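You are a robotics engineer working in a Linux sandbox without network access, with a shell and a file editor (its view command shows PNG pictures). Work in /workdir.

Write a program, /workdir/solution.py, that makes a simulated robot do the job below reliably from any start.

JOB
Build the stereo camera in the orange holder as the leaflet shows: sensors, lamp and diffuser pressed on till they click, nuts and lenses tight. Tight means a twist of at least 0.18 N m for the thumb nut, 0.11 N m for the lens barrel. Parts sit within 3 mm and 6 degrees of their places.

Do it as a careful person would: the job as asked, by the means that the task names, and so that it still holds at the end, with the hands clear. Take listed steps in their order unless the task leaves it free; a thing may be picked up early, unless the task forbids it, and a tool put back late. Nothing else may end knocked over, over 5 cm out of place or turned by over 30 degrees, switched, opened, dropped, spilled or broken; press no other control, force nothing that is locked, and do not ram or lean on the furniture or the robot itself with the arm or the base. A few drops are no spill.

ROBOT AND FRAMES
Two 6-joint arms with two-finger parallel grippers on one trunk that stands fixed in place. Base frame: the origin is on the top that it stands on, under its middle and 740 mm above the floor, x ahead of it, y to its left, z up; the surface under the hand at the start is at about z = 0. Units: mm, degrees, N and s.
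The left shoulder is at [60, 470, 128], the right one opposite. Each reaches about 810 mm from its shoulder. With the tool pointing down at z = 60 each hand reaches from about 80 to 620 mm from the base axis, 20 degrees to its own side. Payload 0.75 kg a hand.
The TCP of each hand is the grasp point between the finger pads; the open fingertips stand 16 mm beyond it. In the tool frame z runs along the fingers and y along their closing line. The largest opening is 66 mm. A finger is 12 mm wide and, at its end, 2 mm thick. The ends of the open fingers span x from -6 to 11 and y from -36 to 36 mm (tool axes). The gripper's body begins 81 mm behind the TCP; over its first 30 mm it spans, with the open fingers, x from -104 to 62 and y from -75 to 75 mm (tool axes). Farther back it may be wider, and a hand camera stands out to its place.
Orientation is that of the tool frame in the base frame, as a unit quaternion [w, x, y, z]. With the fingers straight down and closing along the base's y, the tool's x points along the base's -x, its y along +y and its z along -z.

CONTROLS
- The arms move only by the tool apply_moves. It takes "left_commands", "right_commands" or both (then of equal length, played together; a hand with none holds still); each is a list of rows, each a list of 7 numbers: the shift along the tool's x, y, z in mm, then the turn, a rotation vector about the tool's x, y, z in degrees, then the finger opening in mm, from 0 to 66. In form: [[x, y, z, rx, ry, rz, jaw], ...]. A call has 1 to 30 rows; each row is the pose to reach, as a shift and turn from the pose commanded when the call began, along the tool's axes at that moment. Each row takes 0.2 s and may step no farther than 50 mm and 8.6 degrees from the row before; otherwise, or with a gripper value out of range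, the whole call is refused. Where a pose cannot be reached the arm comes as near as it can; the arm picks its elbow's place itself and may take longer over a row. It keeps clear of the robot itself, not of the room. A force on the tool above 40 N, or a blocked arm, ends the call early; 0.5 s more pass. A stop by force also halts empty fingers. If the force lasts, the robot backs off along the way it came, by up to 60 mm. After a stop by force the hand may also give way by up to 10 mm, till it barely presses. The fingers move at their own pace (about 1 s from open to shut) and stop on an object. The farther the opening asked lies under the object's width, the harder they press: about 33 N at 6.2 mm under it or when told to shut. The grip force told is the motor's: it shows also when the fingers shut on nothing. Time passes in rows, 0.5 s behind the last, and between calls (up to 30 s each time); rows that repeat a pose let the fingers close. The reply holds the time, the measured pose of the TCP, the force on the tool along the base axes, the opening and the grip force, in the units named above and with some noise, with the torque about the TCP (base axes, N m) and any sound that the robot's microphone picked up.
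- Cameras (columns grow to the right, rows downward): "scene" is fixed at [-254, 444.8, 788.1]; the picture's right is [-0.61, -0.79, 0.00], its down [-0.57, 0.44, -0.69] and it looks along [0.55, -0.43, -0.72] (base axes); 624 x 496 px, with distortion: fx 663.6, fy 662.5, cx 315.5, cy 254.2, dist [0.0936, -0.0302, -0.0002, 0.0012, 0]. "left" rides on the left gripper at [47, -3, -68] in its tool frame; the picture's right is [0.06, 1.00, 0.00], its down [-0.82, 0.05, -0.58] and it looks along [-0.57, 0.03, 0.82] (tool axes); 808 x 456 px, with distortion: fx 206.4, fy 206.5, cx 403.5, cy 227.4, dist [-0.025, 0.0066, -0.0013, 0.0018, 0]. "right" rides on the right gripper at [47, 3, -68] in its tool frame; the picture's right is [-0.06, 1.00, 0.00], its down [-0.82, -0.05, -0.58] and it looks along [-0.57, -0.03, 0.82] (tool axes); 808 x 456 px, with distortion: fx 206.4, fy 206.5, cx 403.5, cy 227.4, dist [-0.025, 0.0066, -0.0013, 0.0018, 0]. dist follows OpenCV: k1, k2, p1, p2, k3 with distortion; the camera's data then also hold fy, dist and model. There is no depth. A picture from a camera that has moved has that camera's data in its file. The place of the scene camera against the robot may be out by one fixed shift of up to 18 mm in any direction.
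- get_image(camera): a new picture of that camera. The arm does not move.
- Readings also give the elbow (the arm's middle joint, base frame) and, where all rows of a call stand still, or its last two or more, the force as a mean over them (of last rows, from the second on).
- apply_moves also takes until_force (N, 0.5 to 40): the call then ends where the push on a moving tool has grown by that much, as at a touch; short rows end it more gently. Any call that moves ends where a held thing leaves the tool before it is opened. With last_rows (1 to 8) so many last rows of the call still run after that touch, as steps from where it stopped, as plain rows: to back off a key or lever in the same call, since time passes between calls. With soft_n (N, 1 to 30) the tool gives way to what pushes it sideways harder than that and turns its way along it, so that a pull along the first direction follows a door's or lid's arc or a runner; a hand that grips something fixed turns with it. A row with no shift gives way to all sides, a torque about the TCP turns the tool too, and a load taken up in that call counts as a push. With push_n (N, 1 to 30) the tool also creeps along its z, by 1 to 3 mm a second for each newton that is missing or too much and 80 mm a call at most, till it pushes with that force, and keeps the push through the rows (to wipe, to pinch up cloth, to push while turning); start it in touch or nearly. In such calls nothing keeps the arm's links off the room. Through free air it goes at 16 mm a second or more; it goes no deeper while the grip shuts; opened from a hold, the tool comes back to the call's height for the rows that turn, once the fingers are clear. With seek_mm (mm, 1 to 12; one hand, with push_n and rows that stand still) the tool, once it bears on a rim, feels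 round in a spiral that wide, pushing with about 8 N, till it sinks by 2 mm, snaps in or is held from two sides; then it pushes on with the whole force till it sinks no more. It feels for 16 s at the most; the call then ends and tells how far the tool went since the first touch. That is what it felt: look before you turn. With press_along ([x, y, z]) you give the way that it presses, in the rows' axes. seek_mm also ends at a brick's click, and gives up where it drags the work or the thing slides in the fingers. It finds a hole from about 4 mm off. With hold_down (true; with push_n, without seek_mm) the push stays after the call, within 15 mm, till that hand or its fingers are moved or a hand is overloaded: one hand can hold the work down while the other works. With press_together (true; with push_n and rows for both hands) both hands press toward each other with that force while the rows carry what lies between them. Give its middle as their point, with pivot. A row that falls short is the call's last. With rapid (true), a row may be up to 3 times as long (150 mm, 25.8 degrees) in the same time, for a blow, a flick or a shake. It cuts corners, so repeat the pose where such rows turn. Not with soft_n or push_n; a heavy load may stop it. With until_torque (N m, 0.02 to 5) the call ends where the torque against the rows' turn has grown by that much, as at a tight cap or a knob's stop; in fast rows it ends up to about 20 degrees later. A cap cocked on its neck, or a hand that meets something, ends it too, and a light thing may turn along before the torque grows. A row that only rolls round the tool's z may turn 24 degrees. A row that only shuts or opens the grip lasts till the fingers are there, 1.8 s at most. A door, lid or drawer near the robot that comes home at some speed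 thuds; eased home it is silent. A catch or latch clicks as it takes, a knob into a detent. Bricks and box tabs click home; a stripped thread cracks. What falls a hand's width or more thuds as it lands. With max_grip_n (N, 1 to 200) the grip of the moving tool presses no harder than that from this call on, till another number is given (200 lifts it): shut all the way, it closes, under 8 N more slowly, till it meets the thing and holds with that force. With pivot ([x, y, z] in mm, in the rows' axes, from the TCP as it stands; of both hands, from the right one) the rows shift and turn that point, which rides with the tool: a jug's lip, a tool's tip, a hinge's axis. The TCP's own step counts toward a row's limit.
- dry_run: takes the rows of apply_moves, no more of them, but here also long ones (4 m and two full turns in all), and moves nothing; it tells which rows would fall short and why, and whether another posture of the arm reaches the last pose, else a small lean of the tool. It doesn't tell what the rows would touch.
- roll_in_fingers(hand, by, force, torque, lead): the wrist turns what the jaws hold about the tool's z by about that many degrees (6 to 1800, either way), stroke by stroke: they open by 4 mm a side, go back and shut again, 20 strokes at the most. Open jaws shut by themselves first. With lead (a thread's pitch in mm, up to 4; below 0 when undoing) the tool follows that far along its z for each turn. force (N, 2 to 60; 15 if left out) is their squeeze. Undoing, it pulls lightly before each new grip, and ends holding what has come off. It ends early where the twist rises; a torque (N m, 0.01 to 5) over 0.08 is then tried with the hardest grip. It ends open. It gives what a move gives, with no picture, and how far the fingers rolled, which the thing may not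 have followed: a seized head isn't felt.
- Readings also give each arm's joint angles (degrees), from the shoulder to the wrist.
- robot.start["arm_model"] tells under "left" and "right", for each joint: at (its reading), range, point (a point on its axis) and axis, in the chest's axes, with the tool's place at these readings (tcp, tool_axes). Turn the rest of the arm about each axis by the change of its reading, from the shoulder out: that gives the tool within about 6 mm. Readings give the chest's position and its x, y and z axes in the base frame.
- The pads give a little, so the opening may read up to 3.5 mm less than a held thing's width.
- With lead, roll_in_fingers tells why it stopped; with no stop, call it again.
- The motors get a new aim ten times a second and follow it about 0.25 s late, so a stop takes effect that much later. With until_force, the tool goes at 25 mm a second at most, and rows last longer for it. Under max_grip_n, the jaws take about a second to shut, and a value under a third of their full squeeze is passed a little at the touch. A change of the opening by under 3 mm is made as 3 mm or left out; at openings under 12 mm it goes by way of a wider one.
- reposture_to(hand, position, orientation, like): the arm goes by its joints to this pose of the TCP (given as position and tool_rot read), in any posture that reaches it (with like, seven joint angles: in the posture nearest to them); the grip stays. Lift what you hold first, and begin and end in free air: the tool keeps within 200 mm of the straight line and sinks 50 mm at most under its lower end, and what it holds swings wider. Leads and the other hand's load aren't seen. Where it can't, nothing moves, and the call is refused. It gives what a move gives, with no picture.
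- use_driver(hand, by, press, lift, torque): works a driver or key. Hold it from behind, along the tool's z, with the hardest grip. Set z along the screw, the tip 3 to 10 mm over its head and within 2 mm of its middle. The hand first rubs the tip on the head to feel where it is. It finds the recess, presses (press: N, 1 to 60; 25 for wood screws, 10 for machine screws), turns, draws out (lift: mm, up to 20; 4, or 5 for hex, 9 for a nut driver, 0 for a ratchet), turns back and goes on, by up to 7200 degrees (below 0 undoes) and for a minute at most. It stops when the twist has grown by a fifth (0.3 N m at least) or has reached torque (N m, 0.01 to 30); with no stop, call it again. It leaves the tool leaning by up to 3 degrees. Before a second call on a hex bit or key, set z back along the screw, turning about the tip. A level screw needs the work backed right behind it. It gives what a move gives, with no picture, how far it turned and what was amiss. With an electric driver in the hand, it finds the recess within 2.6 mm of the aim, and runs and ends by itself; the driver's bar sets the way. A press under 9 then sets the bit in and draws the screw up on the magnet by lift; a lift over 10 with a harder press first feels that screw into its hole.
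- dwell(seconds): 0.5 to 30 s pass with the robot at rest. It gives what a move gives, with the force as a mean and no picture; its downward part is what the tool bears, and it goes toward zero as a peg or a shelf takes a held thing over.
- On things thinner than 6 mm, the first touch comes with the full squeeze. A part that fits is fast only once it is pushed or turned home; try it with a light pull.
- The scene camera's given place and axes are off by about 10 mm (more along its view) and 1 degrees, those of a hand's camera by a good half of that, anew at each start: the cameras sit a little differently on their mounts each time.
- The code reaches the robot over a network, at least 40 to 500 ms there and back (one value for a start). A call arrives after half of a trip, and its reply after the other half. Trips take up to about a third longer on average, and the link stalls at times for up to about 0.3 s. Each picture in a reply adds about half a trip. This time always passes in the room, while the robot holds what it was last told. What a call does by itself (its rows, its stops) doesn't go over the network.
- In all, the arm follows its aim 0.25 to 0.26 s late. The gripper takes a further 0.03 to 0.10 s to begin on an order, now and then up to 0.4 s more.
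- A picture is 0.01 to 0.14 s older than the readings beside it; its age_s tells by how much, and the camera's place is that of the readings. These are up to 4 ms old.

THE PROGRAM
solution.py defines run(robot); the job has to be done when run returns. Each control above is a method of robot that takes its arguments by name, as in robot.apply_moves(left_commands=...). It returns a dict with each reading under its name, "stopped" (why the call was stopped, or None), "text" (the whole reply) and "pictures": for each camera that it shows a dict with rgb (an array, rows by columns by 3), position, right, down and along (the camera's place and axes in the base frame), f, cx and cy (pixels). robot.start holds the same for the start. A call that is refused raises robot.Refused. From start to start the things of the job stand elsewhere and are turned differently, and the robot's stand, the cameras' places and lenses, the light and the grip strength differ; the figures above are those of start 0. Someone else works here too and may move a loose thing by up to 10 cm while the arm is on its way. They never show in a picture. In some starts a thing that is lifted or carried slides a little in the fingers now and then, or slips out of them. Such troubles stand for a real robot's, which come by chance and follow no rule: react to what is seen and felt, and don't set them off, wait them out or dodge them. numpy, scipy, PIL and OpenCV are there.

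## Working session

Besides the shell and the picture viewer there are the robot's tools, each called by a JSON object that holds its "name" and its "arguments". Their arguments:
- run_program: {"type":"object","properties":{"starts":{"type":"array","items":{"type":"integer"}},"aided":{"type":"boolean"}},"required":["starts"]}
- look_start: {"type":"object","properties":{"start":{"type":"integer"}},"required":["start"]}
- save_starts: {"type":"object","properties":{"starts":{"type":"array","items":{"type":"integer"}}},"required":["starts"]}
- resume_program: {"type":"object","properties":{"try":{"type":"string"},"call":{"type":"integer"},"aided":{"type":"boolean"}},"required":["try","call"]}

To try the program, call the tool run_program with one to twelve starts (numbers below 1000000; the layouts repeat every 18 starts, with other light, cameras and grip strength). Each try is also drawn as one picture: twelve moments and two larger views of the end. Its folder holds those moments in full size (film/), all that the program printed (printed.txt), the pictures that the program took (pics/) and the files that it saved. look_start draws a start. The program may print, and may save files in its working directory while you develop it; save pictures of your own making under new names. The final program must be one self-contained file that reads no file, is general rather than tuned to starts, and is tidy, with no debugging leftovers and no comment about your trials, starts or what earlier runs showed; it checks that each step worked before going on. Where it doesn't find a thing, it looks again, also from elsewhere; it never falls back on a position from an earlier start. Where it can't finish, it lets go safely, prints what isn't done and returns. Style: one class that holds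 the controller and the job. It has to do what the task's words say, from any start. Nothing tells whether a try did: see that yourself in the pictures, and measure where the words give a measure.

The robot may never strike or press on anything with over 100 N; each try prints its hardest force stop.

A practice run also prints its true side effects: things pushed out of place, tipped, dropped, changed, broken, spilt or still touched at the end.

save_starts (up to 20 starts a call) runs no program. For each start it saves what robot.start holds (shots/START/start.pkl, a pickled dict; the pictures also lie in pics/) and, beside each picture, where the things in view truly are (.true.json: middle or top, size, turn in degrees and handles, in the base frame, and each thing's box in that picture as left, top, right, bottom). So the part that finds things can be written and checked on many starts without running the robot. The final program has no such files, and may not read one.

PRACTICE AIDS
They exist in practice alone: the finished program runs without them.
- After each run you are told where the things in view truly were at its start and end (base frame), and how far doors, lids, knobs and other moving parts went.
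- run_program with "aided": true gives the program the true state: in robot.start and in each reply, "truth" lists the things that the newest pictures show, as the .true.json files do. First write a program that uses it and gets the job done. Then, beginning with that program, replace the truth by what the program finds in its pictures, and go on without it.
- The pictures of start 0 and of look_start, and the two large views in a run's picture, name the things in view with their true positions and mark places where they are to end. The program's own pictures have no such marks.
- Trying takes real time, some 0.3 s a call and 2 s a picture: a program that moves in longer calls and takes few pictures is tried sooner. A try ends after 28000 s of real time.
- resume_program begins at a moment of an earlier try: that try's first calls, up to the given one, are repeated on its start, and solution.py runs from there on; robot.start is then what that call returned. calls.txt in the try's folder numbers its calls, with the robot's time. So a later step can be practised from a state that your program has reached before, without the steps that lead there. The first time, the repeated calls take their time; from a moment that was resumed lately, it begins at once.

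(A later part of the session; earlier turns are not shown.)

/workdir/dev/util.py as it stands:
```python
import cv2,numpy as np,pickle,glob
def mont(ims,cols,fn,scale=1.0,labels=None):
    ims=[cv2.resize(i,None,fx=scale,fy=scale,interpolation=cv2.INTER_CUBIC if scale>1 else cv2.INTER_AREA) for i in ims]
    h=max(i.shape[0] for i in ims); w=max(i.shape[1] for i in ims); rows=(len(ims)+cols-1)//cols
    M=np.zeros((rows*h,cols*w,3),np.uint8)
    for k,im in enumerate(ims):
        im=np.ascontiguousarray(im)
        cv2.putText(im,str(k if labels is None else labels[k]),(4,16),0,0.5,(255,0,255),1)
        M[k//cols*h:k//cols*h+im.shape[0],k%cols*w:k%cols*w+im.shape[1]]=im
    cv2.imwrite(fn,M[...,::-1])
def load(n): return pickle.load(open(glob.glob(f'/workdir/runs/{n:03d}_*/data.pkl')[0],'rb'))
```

{"name": "run_program", "arguments": {"starts": [0], "aided": true}}

```text
start 0: the program ran to its end; ended at 208 s after 121 calls; force stops 0; side effects: none; picture: runs/004_start0/film.png
truly, at the start (base frame, mm): camera housing middle [132.0, 188.0, 24.0], turned -130.0 degrees; camera board middle [311.0, 212.0, 8.0], turned -56.0 degrees; camera cover middle [376.0, -246.0, 15.0], turned -85.0 degrees; image sensor middle [412.0, 130.0, 7.0], turned 37.0 degrees; thumb nut middle [227.0, -75.0, 6.0], turned -1.0 degrees; lens barrel middle [178.0, -365.0, 14.0], turned 51.0 degrees; image sensor middle [462.0, 266.0, 7.0], turned 33.0 degrees; thumb nut middle [227.0, -468.0, 6.0], turned -120.0 degrees; lens barrel middle [415.0, -78.0, 14.0], turned -175.0 degrees; fill lamp middle [462.0, -1.0, 11.0], turned 164.0 degrees; lamp diffuser middle [206.0, -128.0, 8.0], turned -179.0 degrees; camera leaflet middle [589.0, -20.0, 133.0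], turned -90.0 degrees
truly, at the end (base frame, mm): camera housing middle [132.0, 188.0, 24.0], turned -130.0 degrees; camera board middle [311.0, 212.0, 8.0], turned -56.0 degrees; camera cover middle [376.0, -246.0, 15.0], turned -85.0 degrees; image sensor middle [412.0, 130.0, 7.0], turned 37.0 degrees; thumb nut middle [227.0, -75.0, 6.0], turned -1.0 degrees; lens barrel middle [178.0, -365.0, 14.0], turned 51.0 degrees; image sensor middle [462.0, 266.0, 7.0], turned 33.0 degrees; thumb nut middle [227.0, -468.0, 6.0], turned -120.0 degrees; lens barrel middle [424.0, -88.0, 14.0], turned -153.0 degrees; fill lamp middle [462.0, -1.0, 11.0], turned 164.0 degrees; lamp diffuser middle [206.0, -128.0, 8.0], turned -179.0 degrees
sor (array([ 1.3, -1. ,  5.4]), array([-0.32, -0.36, -0.35])) [44.0, 31.5, 0.0, 78.5, 0.0, 69.5, 50.6]
holder (array([2. , 0.5, 6.8]), array([-0.32, -0.32,  0.49])) [59.5, 42.2, 0.0, 54.2, -0.2, 83.2, -29.9]
holder (array([-0.41,  0.31,  3.1 ]), array([-0.18, -0.42, -0.18])) [58.6, 42.6, 0.0, 54.3, -0.2, 82.9, 13.4]
holder (array([ -1. ,   0.1, -10.3]), array([ 1.15,  0.34, -0.11])) [57.7, 42.6, 0.0, 56.8, -0.3, 81.7, 57.6]
holder (array([ -0.61,   0.89, -15.3 ]), array([ 1.39,  0.83, -0.33])) [57.3, 40.3, 0.0, 61.9, 0.0, 79.4, 101.9]
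holder (array([-6.2,  1.9, -9.8]), array([ 1.41, -4.41,  9.31])) [51.1, 58.2, 0.0, 16.9, 14.1, 113.0, 65.1]
cover (array([-1.79, -2.56,  3.6 ]), array([0.16, 0.43, 0.27])) [32.9, 12.2, 0.0, 104.5, 0.4, 63.5, 72.3]
cover (array([-0.94, -0.31,  2.3 ]), array([ 0.35, -0.21, -0.64])) [34.2, 13.8, 0.0, 102.6, 0.2, 63.3, 29.6]
cover (array([-1.44, -0.89,  2.5 ]), array([ 0.3 , -0.11, -0.2 ])) [35.8, 13.9, 0.0, 102.3, 0.2, 63.6, -14.1]
cover (array([ 1.41,  0.06, -1.8 ]), array([ 0.06,  0.41, -0.06])) [37.0, 14.0, 0.0, 103.2, 0.3, 63.1, -58.2]
cover (array([ 0.69, -0.14, -6.6 ]), array([-0.3 ,  0.84, -0.24])) [37.3, 12.8, 0.0, 106.0, 0.3, 62.1, -102.8]
cover (array([-0.25,  0.71,  2.4 ]), array([ 0.17, -0.26,  0.48])) [28.2, 31.2, 0.0, 72.4, 9.6, 99.3, 22.3]
nut (array([1.96, 1.36, 5.9 ]), array([ 0.69, -0.46, -0.18])) [66.0, 23.0, 0.0, 90.6, -0.2, 65.6, 21.3]
nut (array([ 1.51, -1.09, -7.4 ]), array([-1.02,  0.07,  0.03])) [68.6, 17.0, 0.0, 103.0, -0.4, 61.1, 23.6]
diff (array([-0.84, -0.54, -7.2 ]), array([-1.17,  0.13,  0.03])) [66.0, 15.2, 0.0, 105.7, -0.4, 60.2, 21.1]
diff (array([ 1.71, -0.59, -5.2 ]), array([-0.87,  0.01,  0.18])) [68.6, 7.6, 0.0, 116.4, -0.4, 56.8, 23.7]
lens (array([1.96, 1.36, 3.5 ]), array([ 0.91, -0.99,  0.18])) [41.9, -25.2, 0.0, 149.0, 0.0, 54.9, -3.3]
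lens (array([3.01, 2.81, 0.5 ]), array([ 0.62, -0.61,  0.18])) [40.8, -36.6, 0.0, 156.4, 0.1, 59.3, -4.4]
lamp (array([-28.1 , -41.22, -19.2 ]), array([-1.77,  1.29, -7.32])) [50.7, 56.3, 0.0, 35.5, 0.0, 90.4, -62.0]
lamp (array([-35.3 , -40.38, -17.6 ]), array([-1.62,  1.33, -7.16])) [47.5, 49.8, 0.0, 47.7, 0.0, 84.5, -65.4]
holder (array([-24.8, -24.5,  -8.4]), array([-1.05,  0.08, -6.89])) [62.4, 41.9, 0.0, 57.7, -0.3, 81.3, -20.7]
holder (array([-26.81, -25.41,  -8.7 ]), array([-0.96,  0.22, -6.46])) [61.3, 41.8, 0.0, 57.9, -0.3, 81.3, 22.7]
holder (array([-28.1, -26.6, -16.3]), array([-1.61,  0.57, -6.77])) [60.3, 40.5, 0.0, 61.8, -0.2, 79.3, 67.1]
```

```bash
cd /workdir; head -22 runs/004_start0/printed.txt; python3 -c "
import sys; sys.path.insert(0,'dev')
from util import *
d=load(4)
S=d['shots']
print([(i,s['tag']) for i,s in enumerate(S)])
for l in d['log']:
    t=l[2]['text']
    ex=[x for x in t.split('\n') if not x.split(':')[0] in l[2]]
    if ex and ex!=['taken']: print(ex)
mont([s['rgb'] for s in S[6:12]],2,'v/a.png',1.2,range(6,12))
mont([s['rgb'] for s in S[12:20]],2,'v/b.png',1.2,range(12,20))
"
```

```text
housing (array([ 1.84, -1.11,  4.9 ]), array([-0.79, -0.75,  0.41])) [78.1, -4.7, 0.0, 123.1, -0.7, 60.8, -51.2]
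housing (array([0.19, 2.04, 1.5 ]), array([-0.3 , -0.66, -0.54])) [76.4, -3.8, 0.0, 122.7, -0.7, 60.6, -8.9]
housing (array([ 0.41, -0.76,  1.8 ]), array([-0.38, -0.71, -0.49])) [74.4, -3.8, 0.0, 122.7, -0.6, 60.6, 34.2]
housing (array([ 0.36, -0.61, -2.6 ]), array([ 0.71, -0.43, -0.07])) [73.1, -4.5, 0.0, 124.4, -0.6, 60.6, 78.2]
housing (array([ 1.56, -0.89, -2.6 ]), array([ 0.66, -0.33, -0.31])) [73.3, -6.4, 0.0, 126.5, -0.5, 60.2, 123.2]
housing (array([0.96, 1.01, 1.8 ]), array([-0.12, -0.78,  0.22])) [65.2, 11.1, 0.0, 99.8, 9.9, 91.4, 23.8]
board (array([ 0.61, -0.56,  7.1 ]), array([-0.73, -0.65,  0.21])) [46.2, 11.0, 0.0, 110.0, 0.1, 58.3, -9.7]
board (array([ 0.53, -2.  ,  4.5 ]), array([-0.62, -0.52, -0.21])) [44.6, 11.0, 0.0, 110.5, 0.1, 57.7, 34.3]
board (array([-0.14, -0.79, -4.1 ]), array([ 0.3 ,  0.57, -0.28])) [43.5, 11.0, 0.0, 112.5, 0.2, 57.2, 77.0]
board (array([ 0.1 ,  0.33, -4.8 ]), array([0.63, 0.68, 0.1 ])) [43.7, 9.3, 0.0, 115.2, 0.1, 56.4, 123.7]
board (array([-1.16,  0.63,  3.1 ]), array([-0.46, -0.24,  0.2 ])) [27.9, 14.4, 0.0, 103.3, 23.0, 75.3, 53.5]
sensor (array([ 2.3, -1. ,  7.7]), array([-0.71, -0.29,  0.54])) [43.8, 31.3, 0.0, 78.3, 0.3, 69.7, -38.9]
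sensor (array([ 1.7, -0.9,  6.2]), array([-0.4 , -0.47,  0.08])) [44.0, 31.4, 0.0, 78.5, 0.0, 69.6, 5.9]
sensor (array([ 1.3, -1. ,  5.4]), array([-0.32, -0.36, -0.35])) [44.0, 31.5, 0.0, 78.5, 0.0, 69.5, 50.6]
holder (array([2. , 0.5, 6.8]), array([-0.32, -0.32,  0.49])) [59.5, 42.2, 0.0, 54.2, -0.2, 83.2, -29.9]
holder (array([-0.41,  0.31,  3.1 ]), array([-0.18, -0.42, -0.18])) [58.6, 42.6, 0.0, 54.3, -0.2, 82.9, 13.4]
holder (array([ -1. ,   0.1, -10.3]), array([ 1.15,  0.34, -0.11])) [57.7, 42.6, 0.0, 56.8, -0.3, 81.7, 57.6]
holder (array([ -0.61,   0.89, -15.3 ]), array([ 1.39,  0.83, -0.33])) [57.3, 40.3, 0.0, 61.9, 0.0, 79.4, 101.9]
holder (array([-6.2,  1.9, -9.8]), array([ 1.41, -4.41,  9.31])) [51.1, 58.2, 0.0, 16.9, 14.1, 113.0, 65.1]
cover (array([-1.79, -2.56,  3.6 ]), array([0.16, 0.43, 0.27])) [32.9, 12.2, 0.0, 104.5, 0.4, 63.5, 72.3]
cover (array([-0.94, -0.31,  2.3 ]), array([ 0.35, -0.21, -0.64])) [34.2, 13.8, 0.0, 102.6, 0.2, 63.3, 29.6]
cover (array([-1.44, -0.89,  2.5 ]), array([ 0.3 , -0.11, -0.2 ])) [35.8, 13.9, 0.0, 102.3, 0.2, 63.6, -14.1]
[(0, 'jaw'), (1, 'jaw'), (2, 'jaw'), (3, 'jaw'), (4, 'jaw'), (5, 'jaw'), (6, 'housing'), (7, 'housing'), (8, 'housing'), (9, 'housing'), (10, 'housing'), (11, 'housing'), (12, 'board'), (13, 'board'), (14, 'board'), (15, 'board'), (16, 'board'), (17, 'sensor'), (18, 'sensor'), (19, 'sensor'), (20, 'holder'), (21, 'holder'), (22, 'holder'), (23, 'holder'), (24, 'holder'), (25, 'jaw'), (26, 'jaw'), (27, 'jaw'), (28, 'jaw'), (29, 'jaw'), (30, 'jaw'), (31, 'cover'), (32, 'cover'), (33, 'cover'), (34, 'cover'), (35, 'cover'), (36, 'cover'), (37, 'nut'), (38, 'nut'), (39, 'diff'), (40, 'diff'), (41, 'lens'), (42, 'lens'), (43, 'lamp'), (44, 'lamp'), (45, 'holder'), (46, 'holder'), (47, 'holder'), (48, '')]
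```

View /workdir/v/a.png

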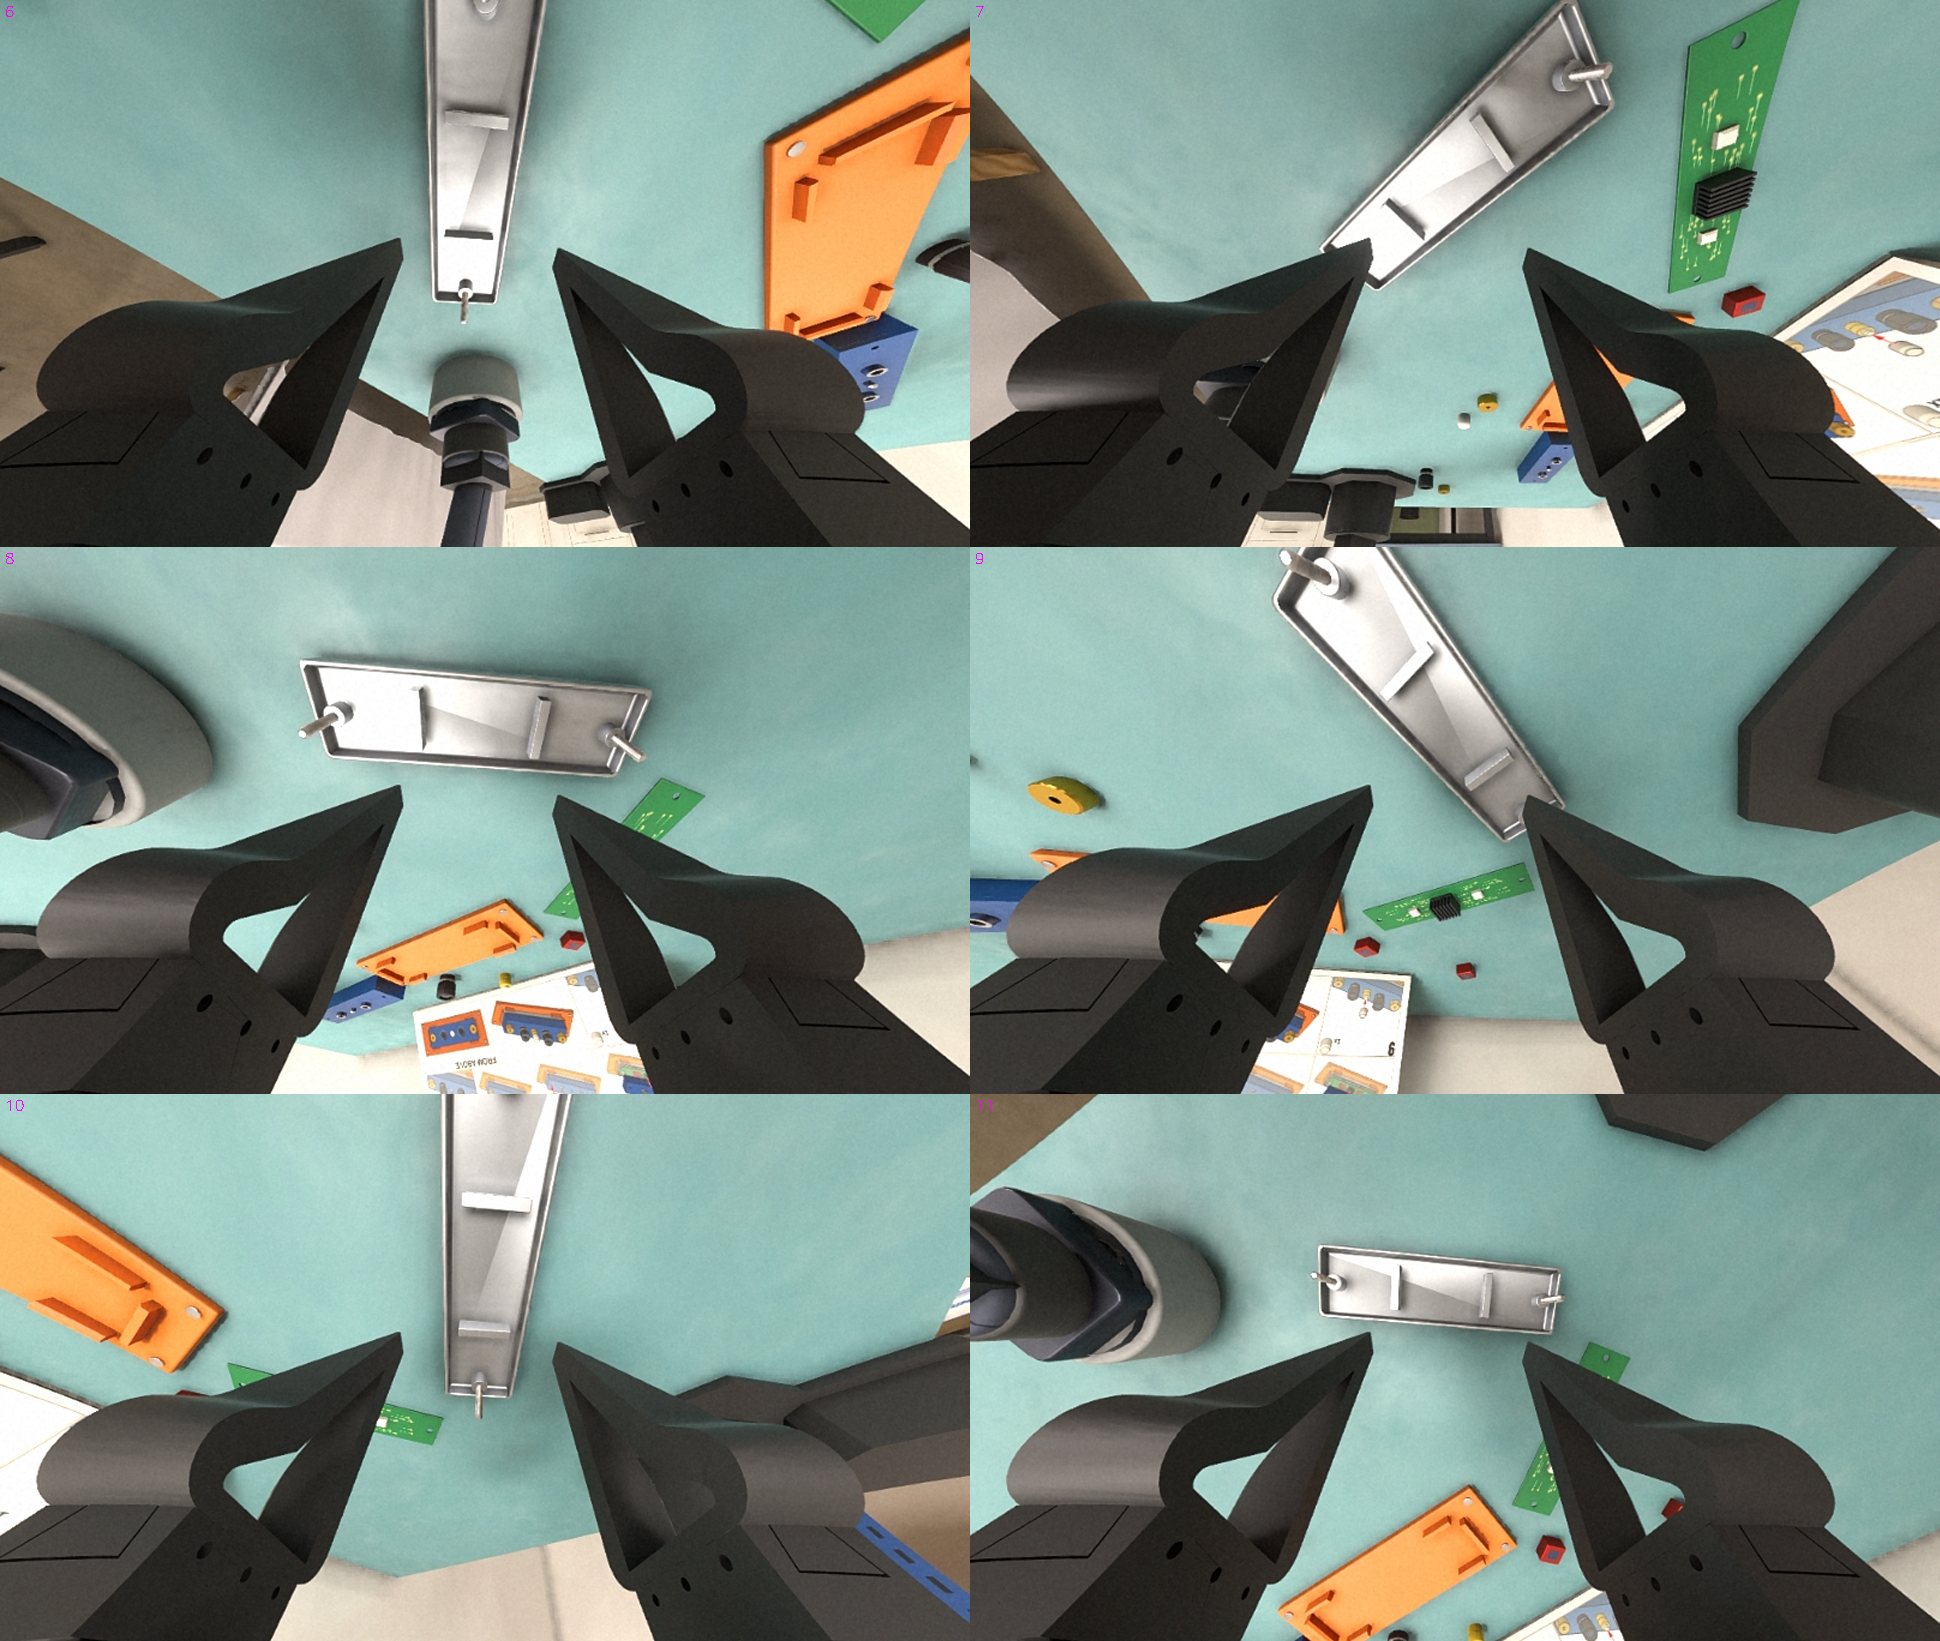

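View /workdir/v/b.png

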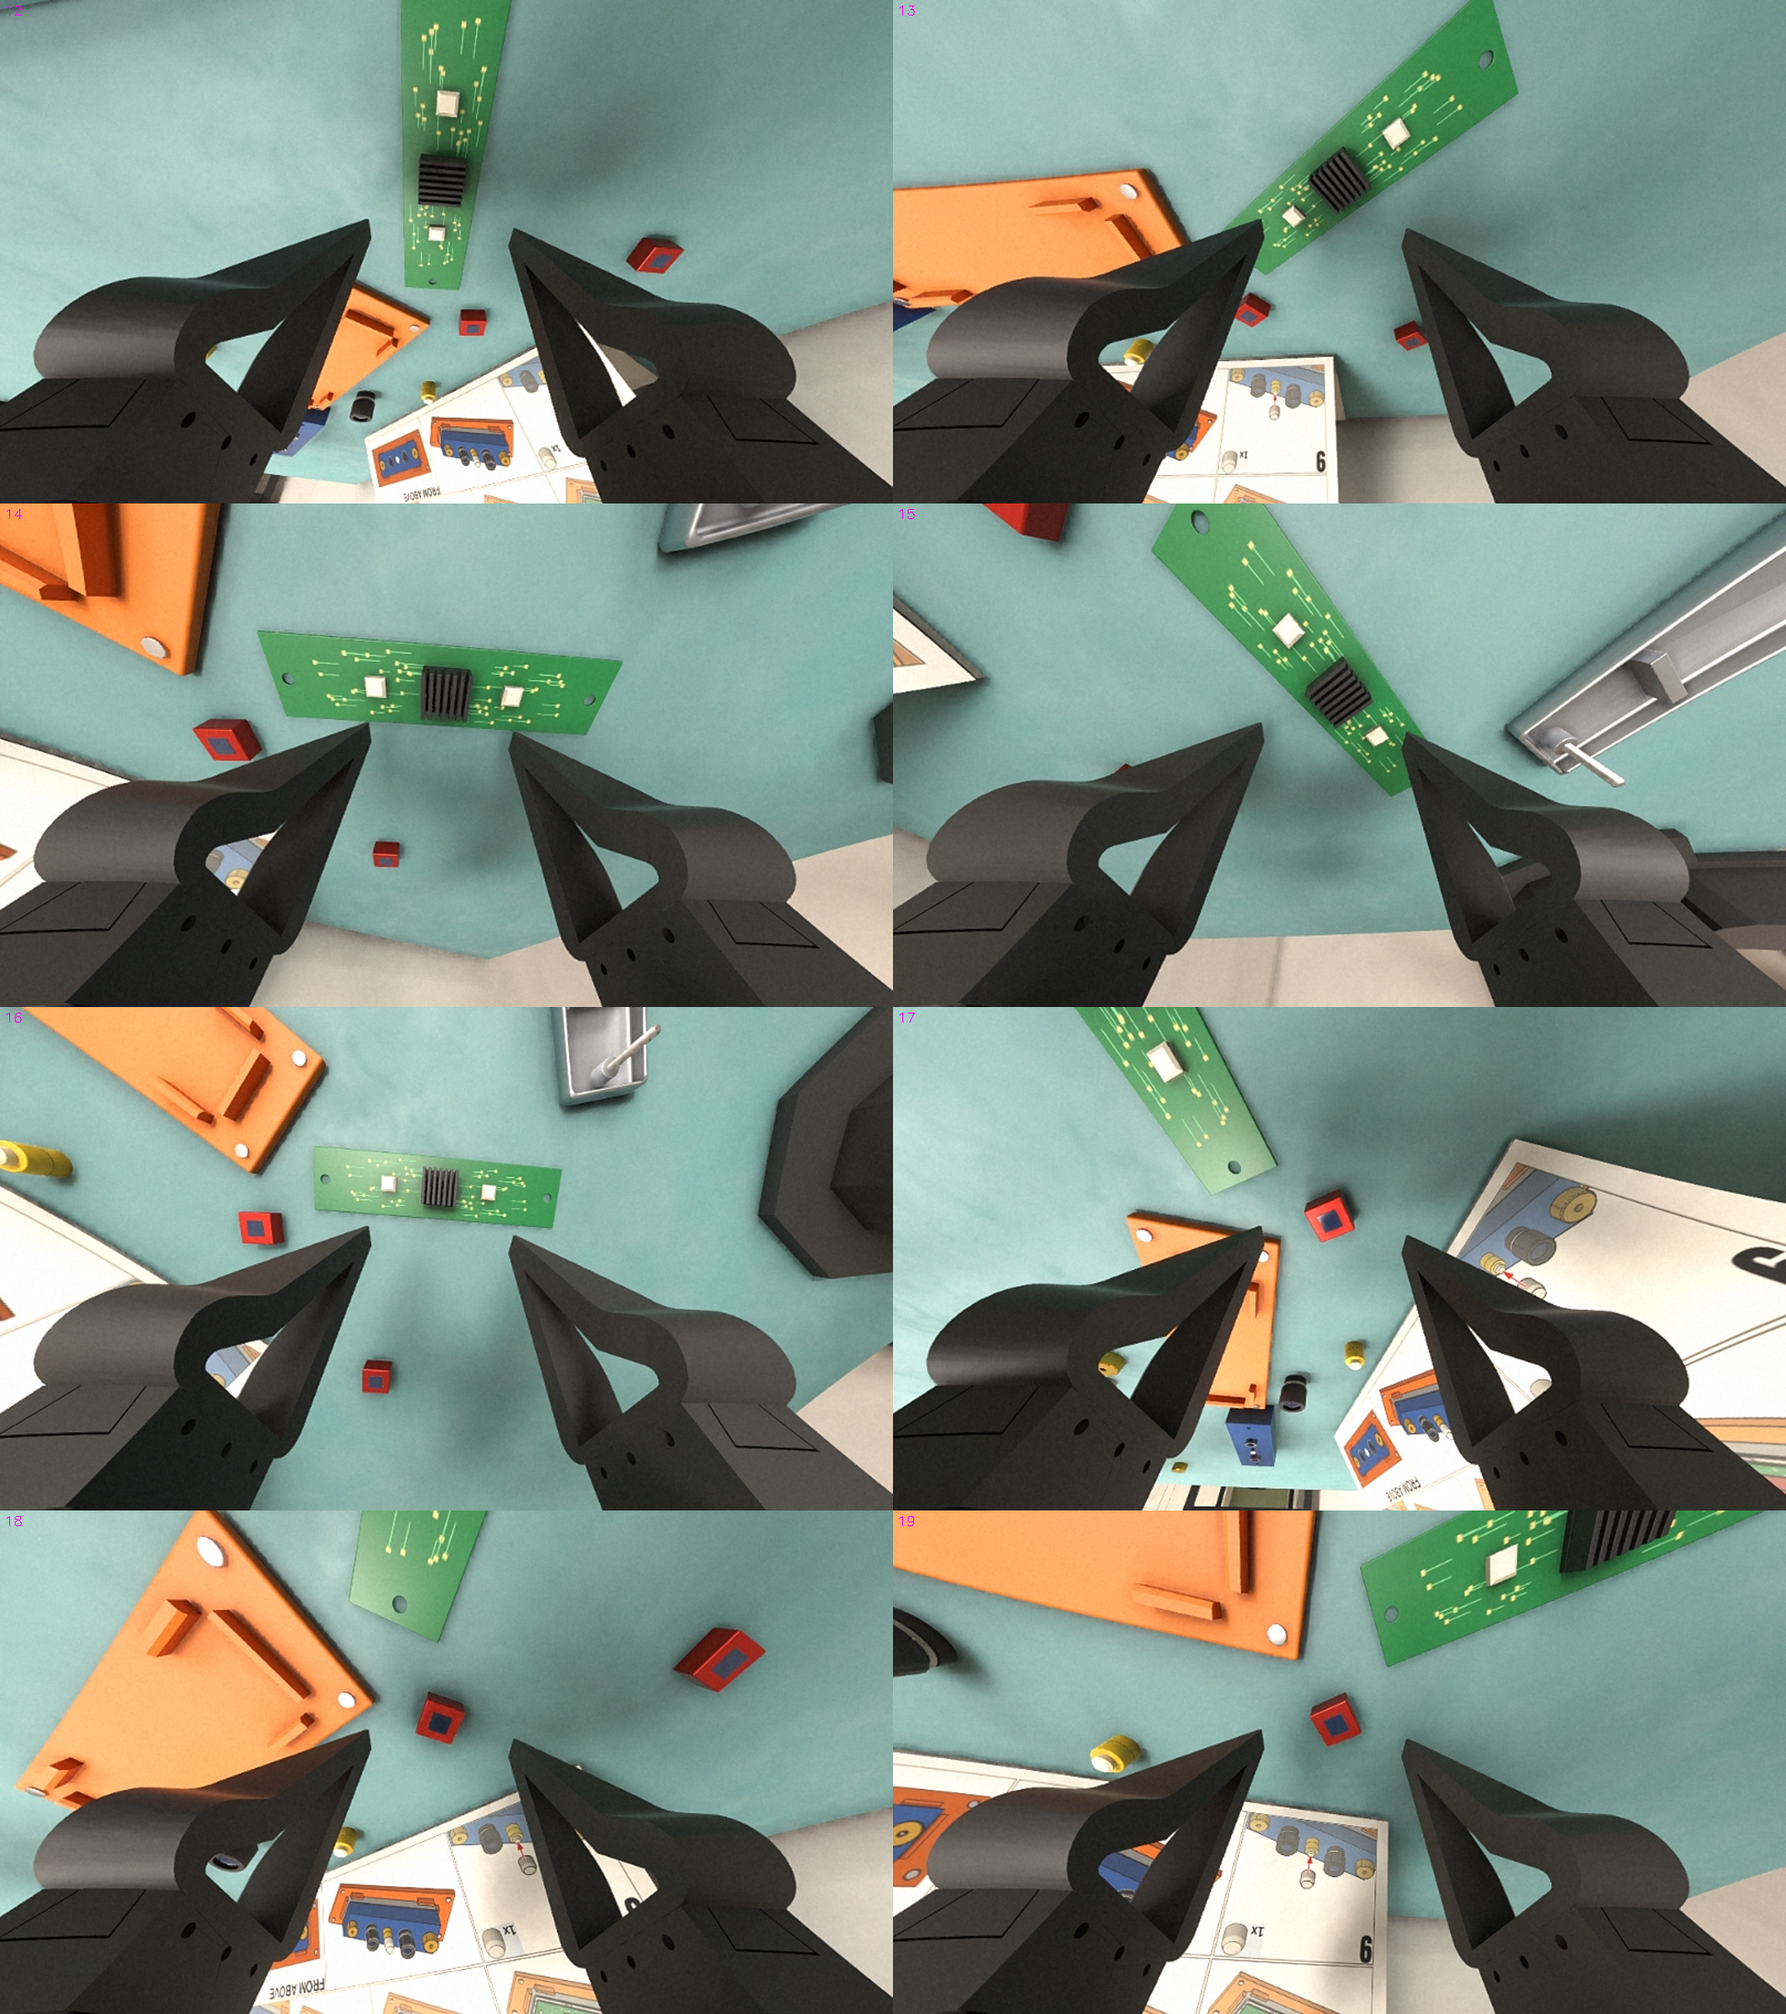

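```bash
cd /workdir; python3 -c "
import sys; sys.path.insert(0,'dev')
from util import *
d=load(4)
S=d['shots']
ids=[20,22,31,32,33,36]
mont([S[i]['rgb'][:300,130:680] for i in ids],3,'v/a.png',1.2,ids)
ids=range(37,45)
mont([S[i]['rgb'][60:330,300:520] for i in ids],4,'v/b.png',2,ids)
"
```

```text
(no output)
```

View /workdir/v/a.png

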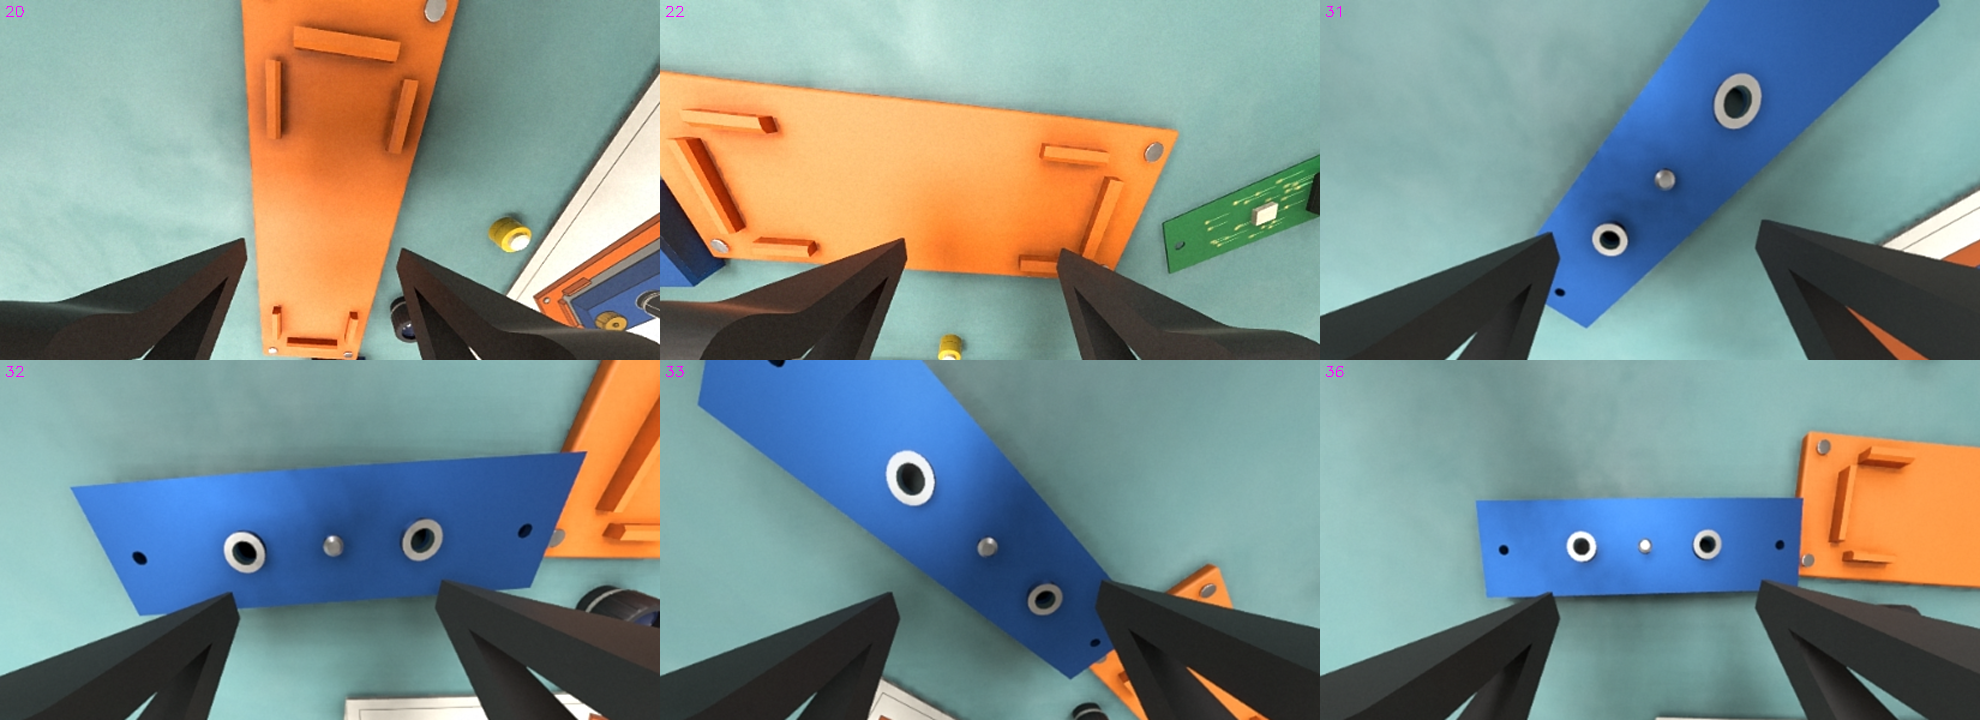

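View /workdir/v/b.png

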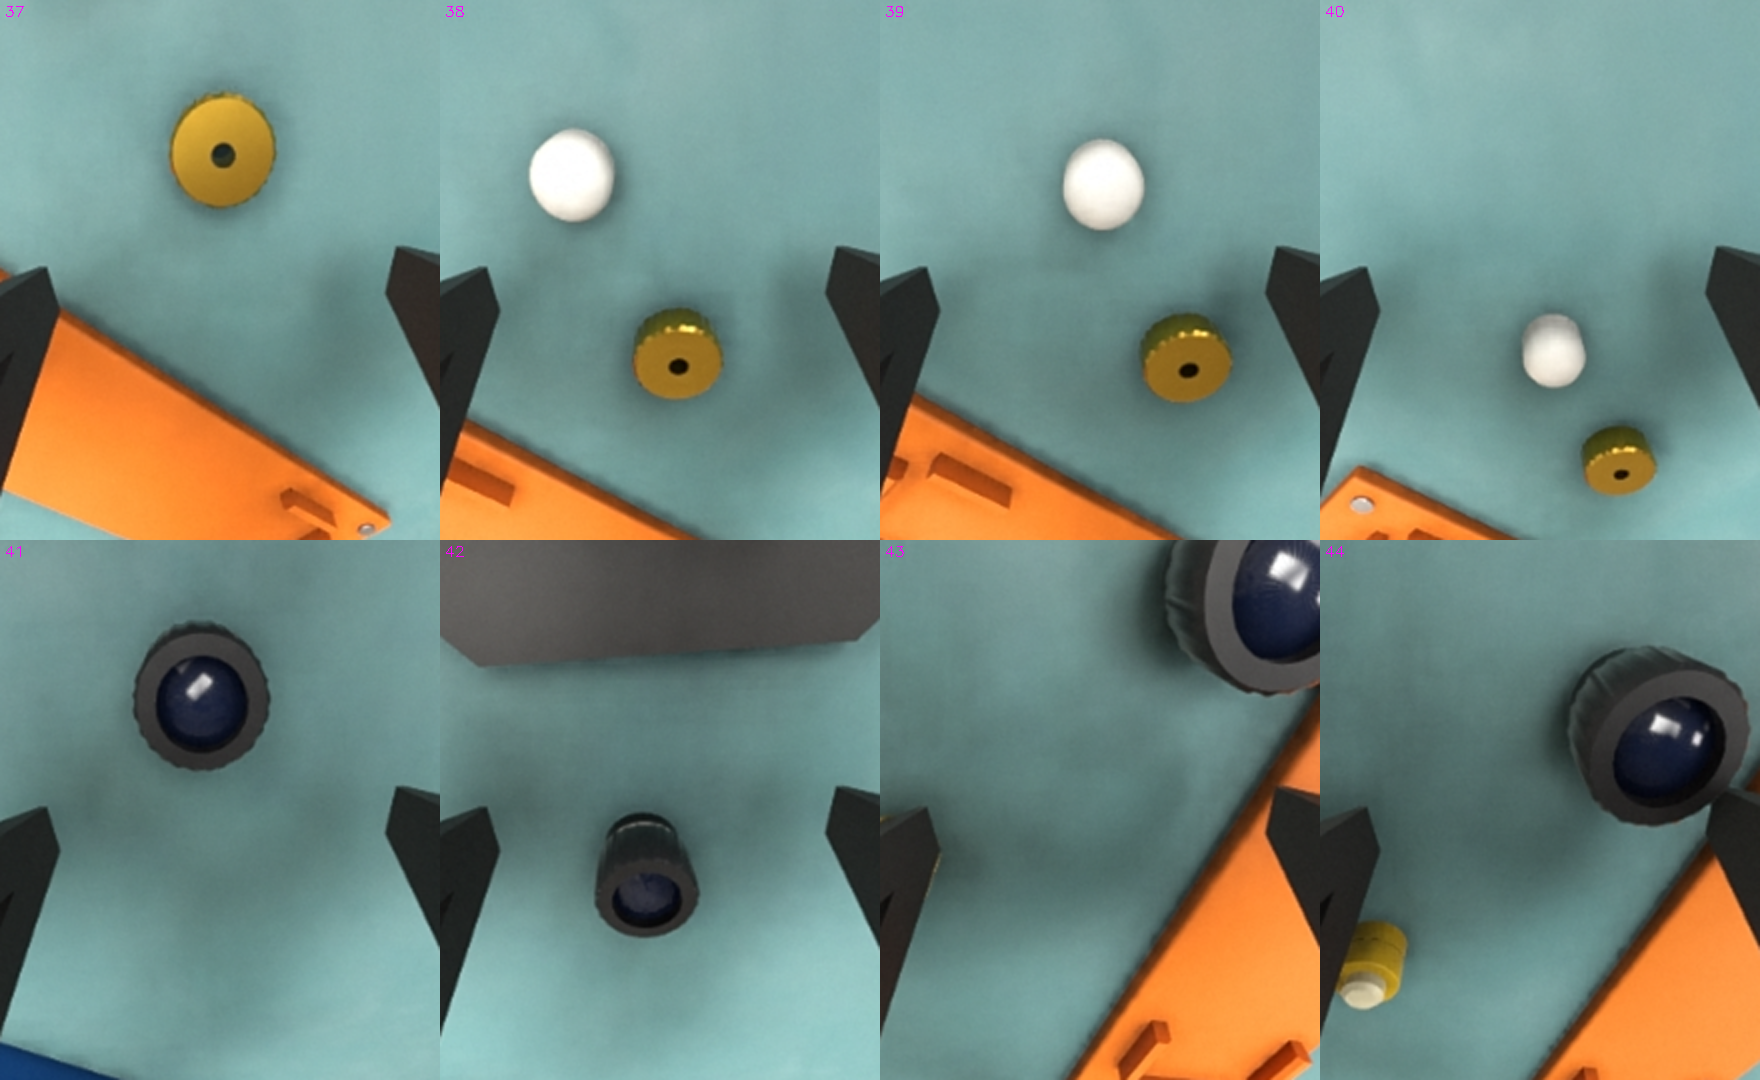

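```bash
cd /workdir; python3 -c "
import sys; sys.path.insert(0,'dev')
from util import *
d=load(4)
S=d['shots']
print([(S[i]['read']['left_width']) for i in range(6)],[(S[i]['read']['right_width']) for i in range(25,31)])
g=lambda im:(255*(im/255.)**0.5).astype(np.uint8)
ids=[0,2,5,30]
mont([g(S[i]['rgb'][170:,150:660]) for i in ids],2,'v/a.png',1.8,ids)
"
```

```text
[65.9, 49.9, 35.0, 20.0, 8.0, 0.0] [65.9, 49.9, 35.0, 20.0, 8.0, 0.0]
```

View /workdir/v/a.png

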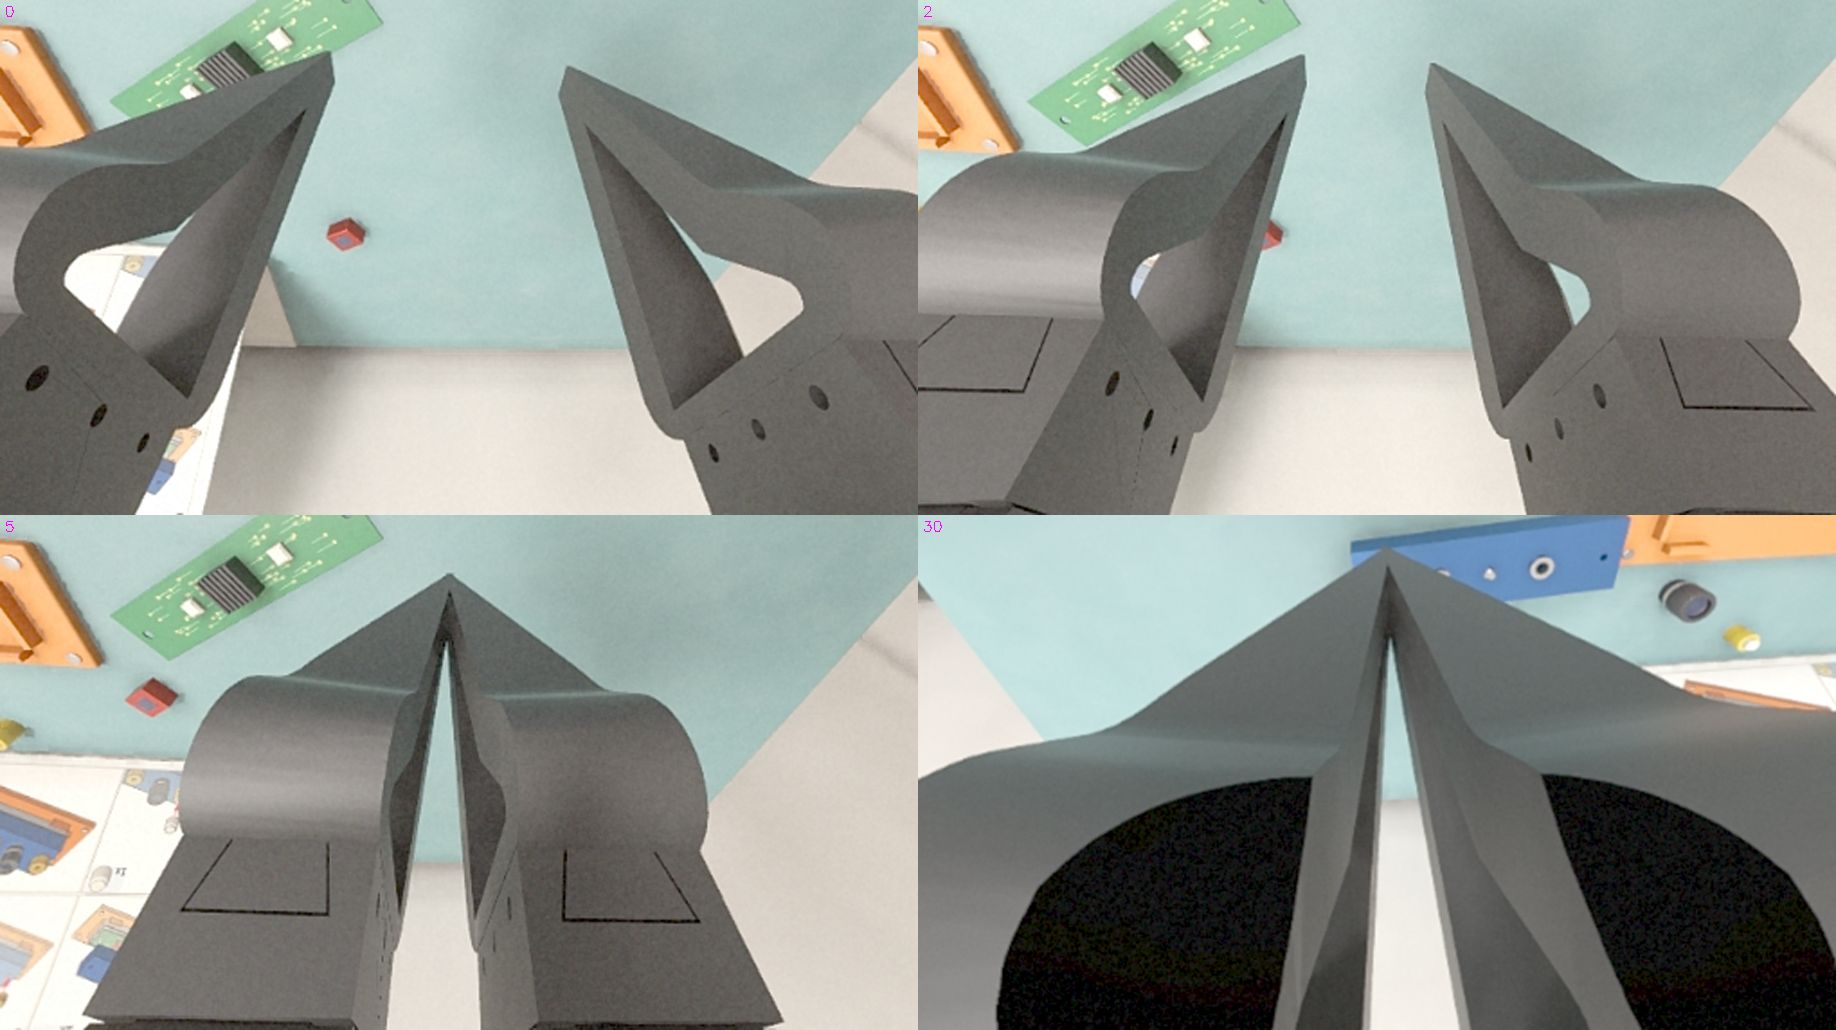

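```bash
cd /workdir; cat > dev/vis0.py <<'E'
import numpy as np, cv2
from scipy.spatial.transform import Rotation as Rot
np.set_printoptions(precision=2,suppress=True,linewidth=200)
def q2R(q): return Rot.from_quat([q[1],q[2],q[3],q[0]]).as_matrix()
def rv(v): return Rot.from_rotvec(np.radians(v)).as_matrix()
def lg(R): return np.degrees(Rot.from_matrix(R).as_rotvec())
def T(R=None,p=(0,0,0)):
    M=np.eye(4); M[:3,:3]=np.eye(3) if R is None else R; M[:3,3]=p; return M
def X(x): return T(rv(x[3:6]),x[:3])
def unX(M): return np.r_[M[:3,3],lg(M[:3,:3])]
inv=np.linalg.inv
def ap(M,P): return P@M[:3,:3].T+M[:3,3]
def ortho(R):
    u,_,v=np.linalg.svd(R); return u@v
def camT(p): return T(ortho(np.c_[p['right'],p['down'],p['along']]),p['position'])
def toolT(r,h): return T(q2R(r[h+'_tool_rot']),r[h+'_position'])
class View:
    def __init__(s,p):
        s.p=p; s.rgb=p['rgb']; s.im=cv2.GaussianBlur(p['rgb'].astype(np.float32),(0,0),0.6)
        s.f=np.array([p['f'],p.get('fy',p['f'])]); s.c=np.array([p['cx'],p['cy']]); s.d=np.array(p.get('dist',np.zeros(5)),float)
        s.T=camT(p); s.h,s.w=s.rgb.shape[:2]
    def proj(s,P):
        z=np.maximum(P[...,2],1e-3); x=np.clip(P[...,0]/z,-3,3); y=np.clip(P[...,1]/z,-3,3); r=x*x+y*y; k1,k2,p1,p2,k3=s.d
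        g=1+r*(k1+r*(k2+r*k3))
        return np.stack([x*g+2*p1*x*y+p2*(r+2*x*x),y*g+p1*(r+2*y*y)+2*p2*x*y],-1)*s.f+s.c
    def rays(s,uv):
        K=np.array([[s.f[0],0,s.c[0]],[0,s.f[1],s.c[1]],[0,0,1]])
        q=cv2.undistortPointsIter(np.array(uv,float).reshape(-1,1,2),K,s.d,None,None,(3,30,1e-9)).reshape(-1,2)
        return np.c_[q,np.ones(len(q))]
    def samp(s,im,uv):
        uv=uv.astype(np.float32)
        return cv2.remap(im,uv[...,0],uv[...,1],cv2.INTER_CUBIC,borderMode=cv2.BORDER_REPLICATE)
    def peaks(s,uv,n,r,w=None,sig=None):
        """best edge along n; w: linear colour weights with polarity (falls along n) or None"""
        t=np.arange(-r-1,r+1.01,0.5)
        pr=s.samp(s.im,uv[:,None]+n[:,None]*t[None,:,None])
        g=pr[:,:-2]-pr[:,2:]; t=t[1:-1]
        g=np.linalg.norm(g,axis=2)/1.73 if w is None else g@np.array(w,np.float32)
        pk=(g[:,1:-1]>=g[:,:-2])&(g[:,1:-1]>g[:,2:])
        sc=np.where(pk,g[:,1:-1],0)*np.exp(-0.5*(t[1:-1]/(sig or r))**2)
        k=sc.argmax(1)+1; i=np.arange(len(k))
        a,b,c=g[i,k-1],g[i,k],g[i,k+1]
        off=t[k]+0.25*(a-c)/np.minimum(a-2*b+c,-1e-6)
        ok=(sc.max(1)>0)&(uv[:,0]>3)&(uv[:,0]<s.w-4)&(uv[:,1]>3)&(uv[:,1]<s.h-4)
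        return np.where(ok,off,0),np.where(ok,b,0)
E
cat > dev/fing.py <<'E'
import sys; sys.path.insert(0,'/workdir/dev')
from vis0 import *; from util import *
from scipy.optimize import least_squares
S=load(4)['shots']
st=[pickle.load(open(f'shots/{i}/start.pkl','rb')) for i in range(18)]
NOM={}
for h in('left','right'):
    a=np.array([unX(inv(toolT(s,h))@camT(s['pictures'][h])) for s in st]); NOM[h]=X(a.mean(0)); print(h,a.mean(0).round(3).tolist(),a.std(0)); print(NOM[h].round(4).tolist())
print({tuple(s['pictures'][h]['dist']) for s in st for h in NOM})
v=View(S[0])
def tri(ua,ub):
    # ua in pic 0 (w=66), ub in pic 2 (w=35), right-hand finger of picture (y>0)
    A=[];b=[]
    for u,w in((ua,65.9),(ub,35)):
        r=NOM['left'][:3,:3]@v.rays([(u[0]/1.8+150,u[1]/1.8+170)])[0]; r/=np.linalg.norm(r)
        o=NOM['left'][:3,3]-[0,w/2,0]; M=np.eye(3)-np.outer(r,r); A.append(M); b.append(M@o)
    return np.linalg.lstsq(np.vstack(A),np.hstack(b),rcond=None)[0]
print(tri((567,66),(1431-918,63)),tri((559,96),(1426-918,92)),tri((808,183),(1638-918,181)),tri((643,408),(1483-918,405)),tri((712,188),(1520-918,185)),tri((585,122),(1443-918,119)),tri((675,408),(1503-918,407)))
E
python3 dev/fing.py
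```

```text
left [47.037, -3.045, -68.113, -28.094, -26.422, 83.632] [1.24 1.03 0.66 0.1  0.07 0.06]
[[0.0599, -0.8168, -0.5738, 47.0371], [0.9982, 0.0488, 0.0348, -3.0447], [-0.0004, -0.5749, 0.8182, -68.1125], [0.0, 0.0, 0.0, 1.0]]
right [47.239, 2.864, -67.387, -26.86, -28.564, 90.188] [0.46 0.52 0.24 0.06 0.08 0.04]
[[-0.0597, -0.8165, -0.5742, 47.2385], [0.9982, -0.0485, -0.0348, 2.8635], [0.0006, -0.5753, 0.818, -67.3869], [0.0, 0.0, 0.0, 1.0]]
{(np.float64(-0.025), np.float64(0.0066), np.float64(-0.0013), np.float64(0.0018), np.float64(0.0))}
[-2.9  -1.49 24.19] [-13.09  -1.46  24.41] [  4.11  25.85 -25.53] [-40.63   5.83 -43.84] [ 10.53   1.37 -33.5 ] [-9.18  0.29  6.56] [-28.22   5.44 -47.37]
```

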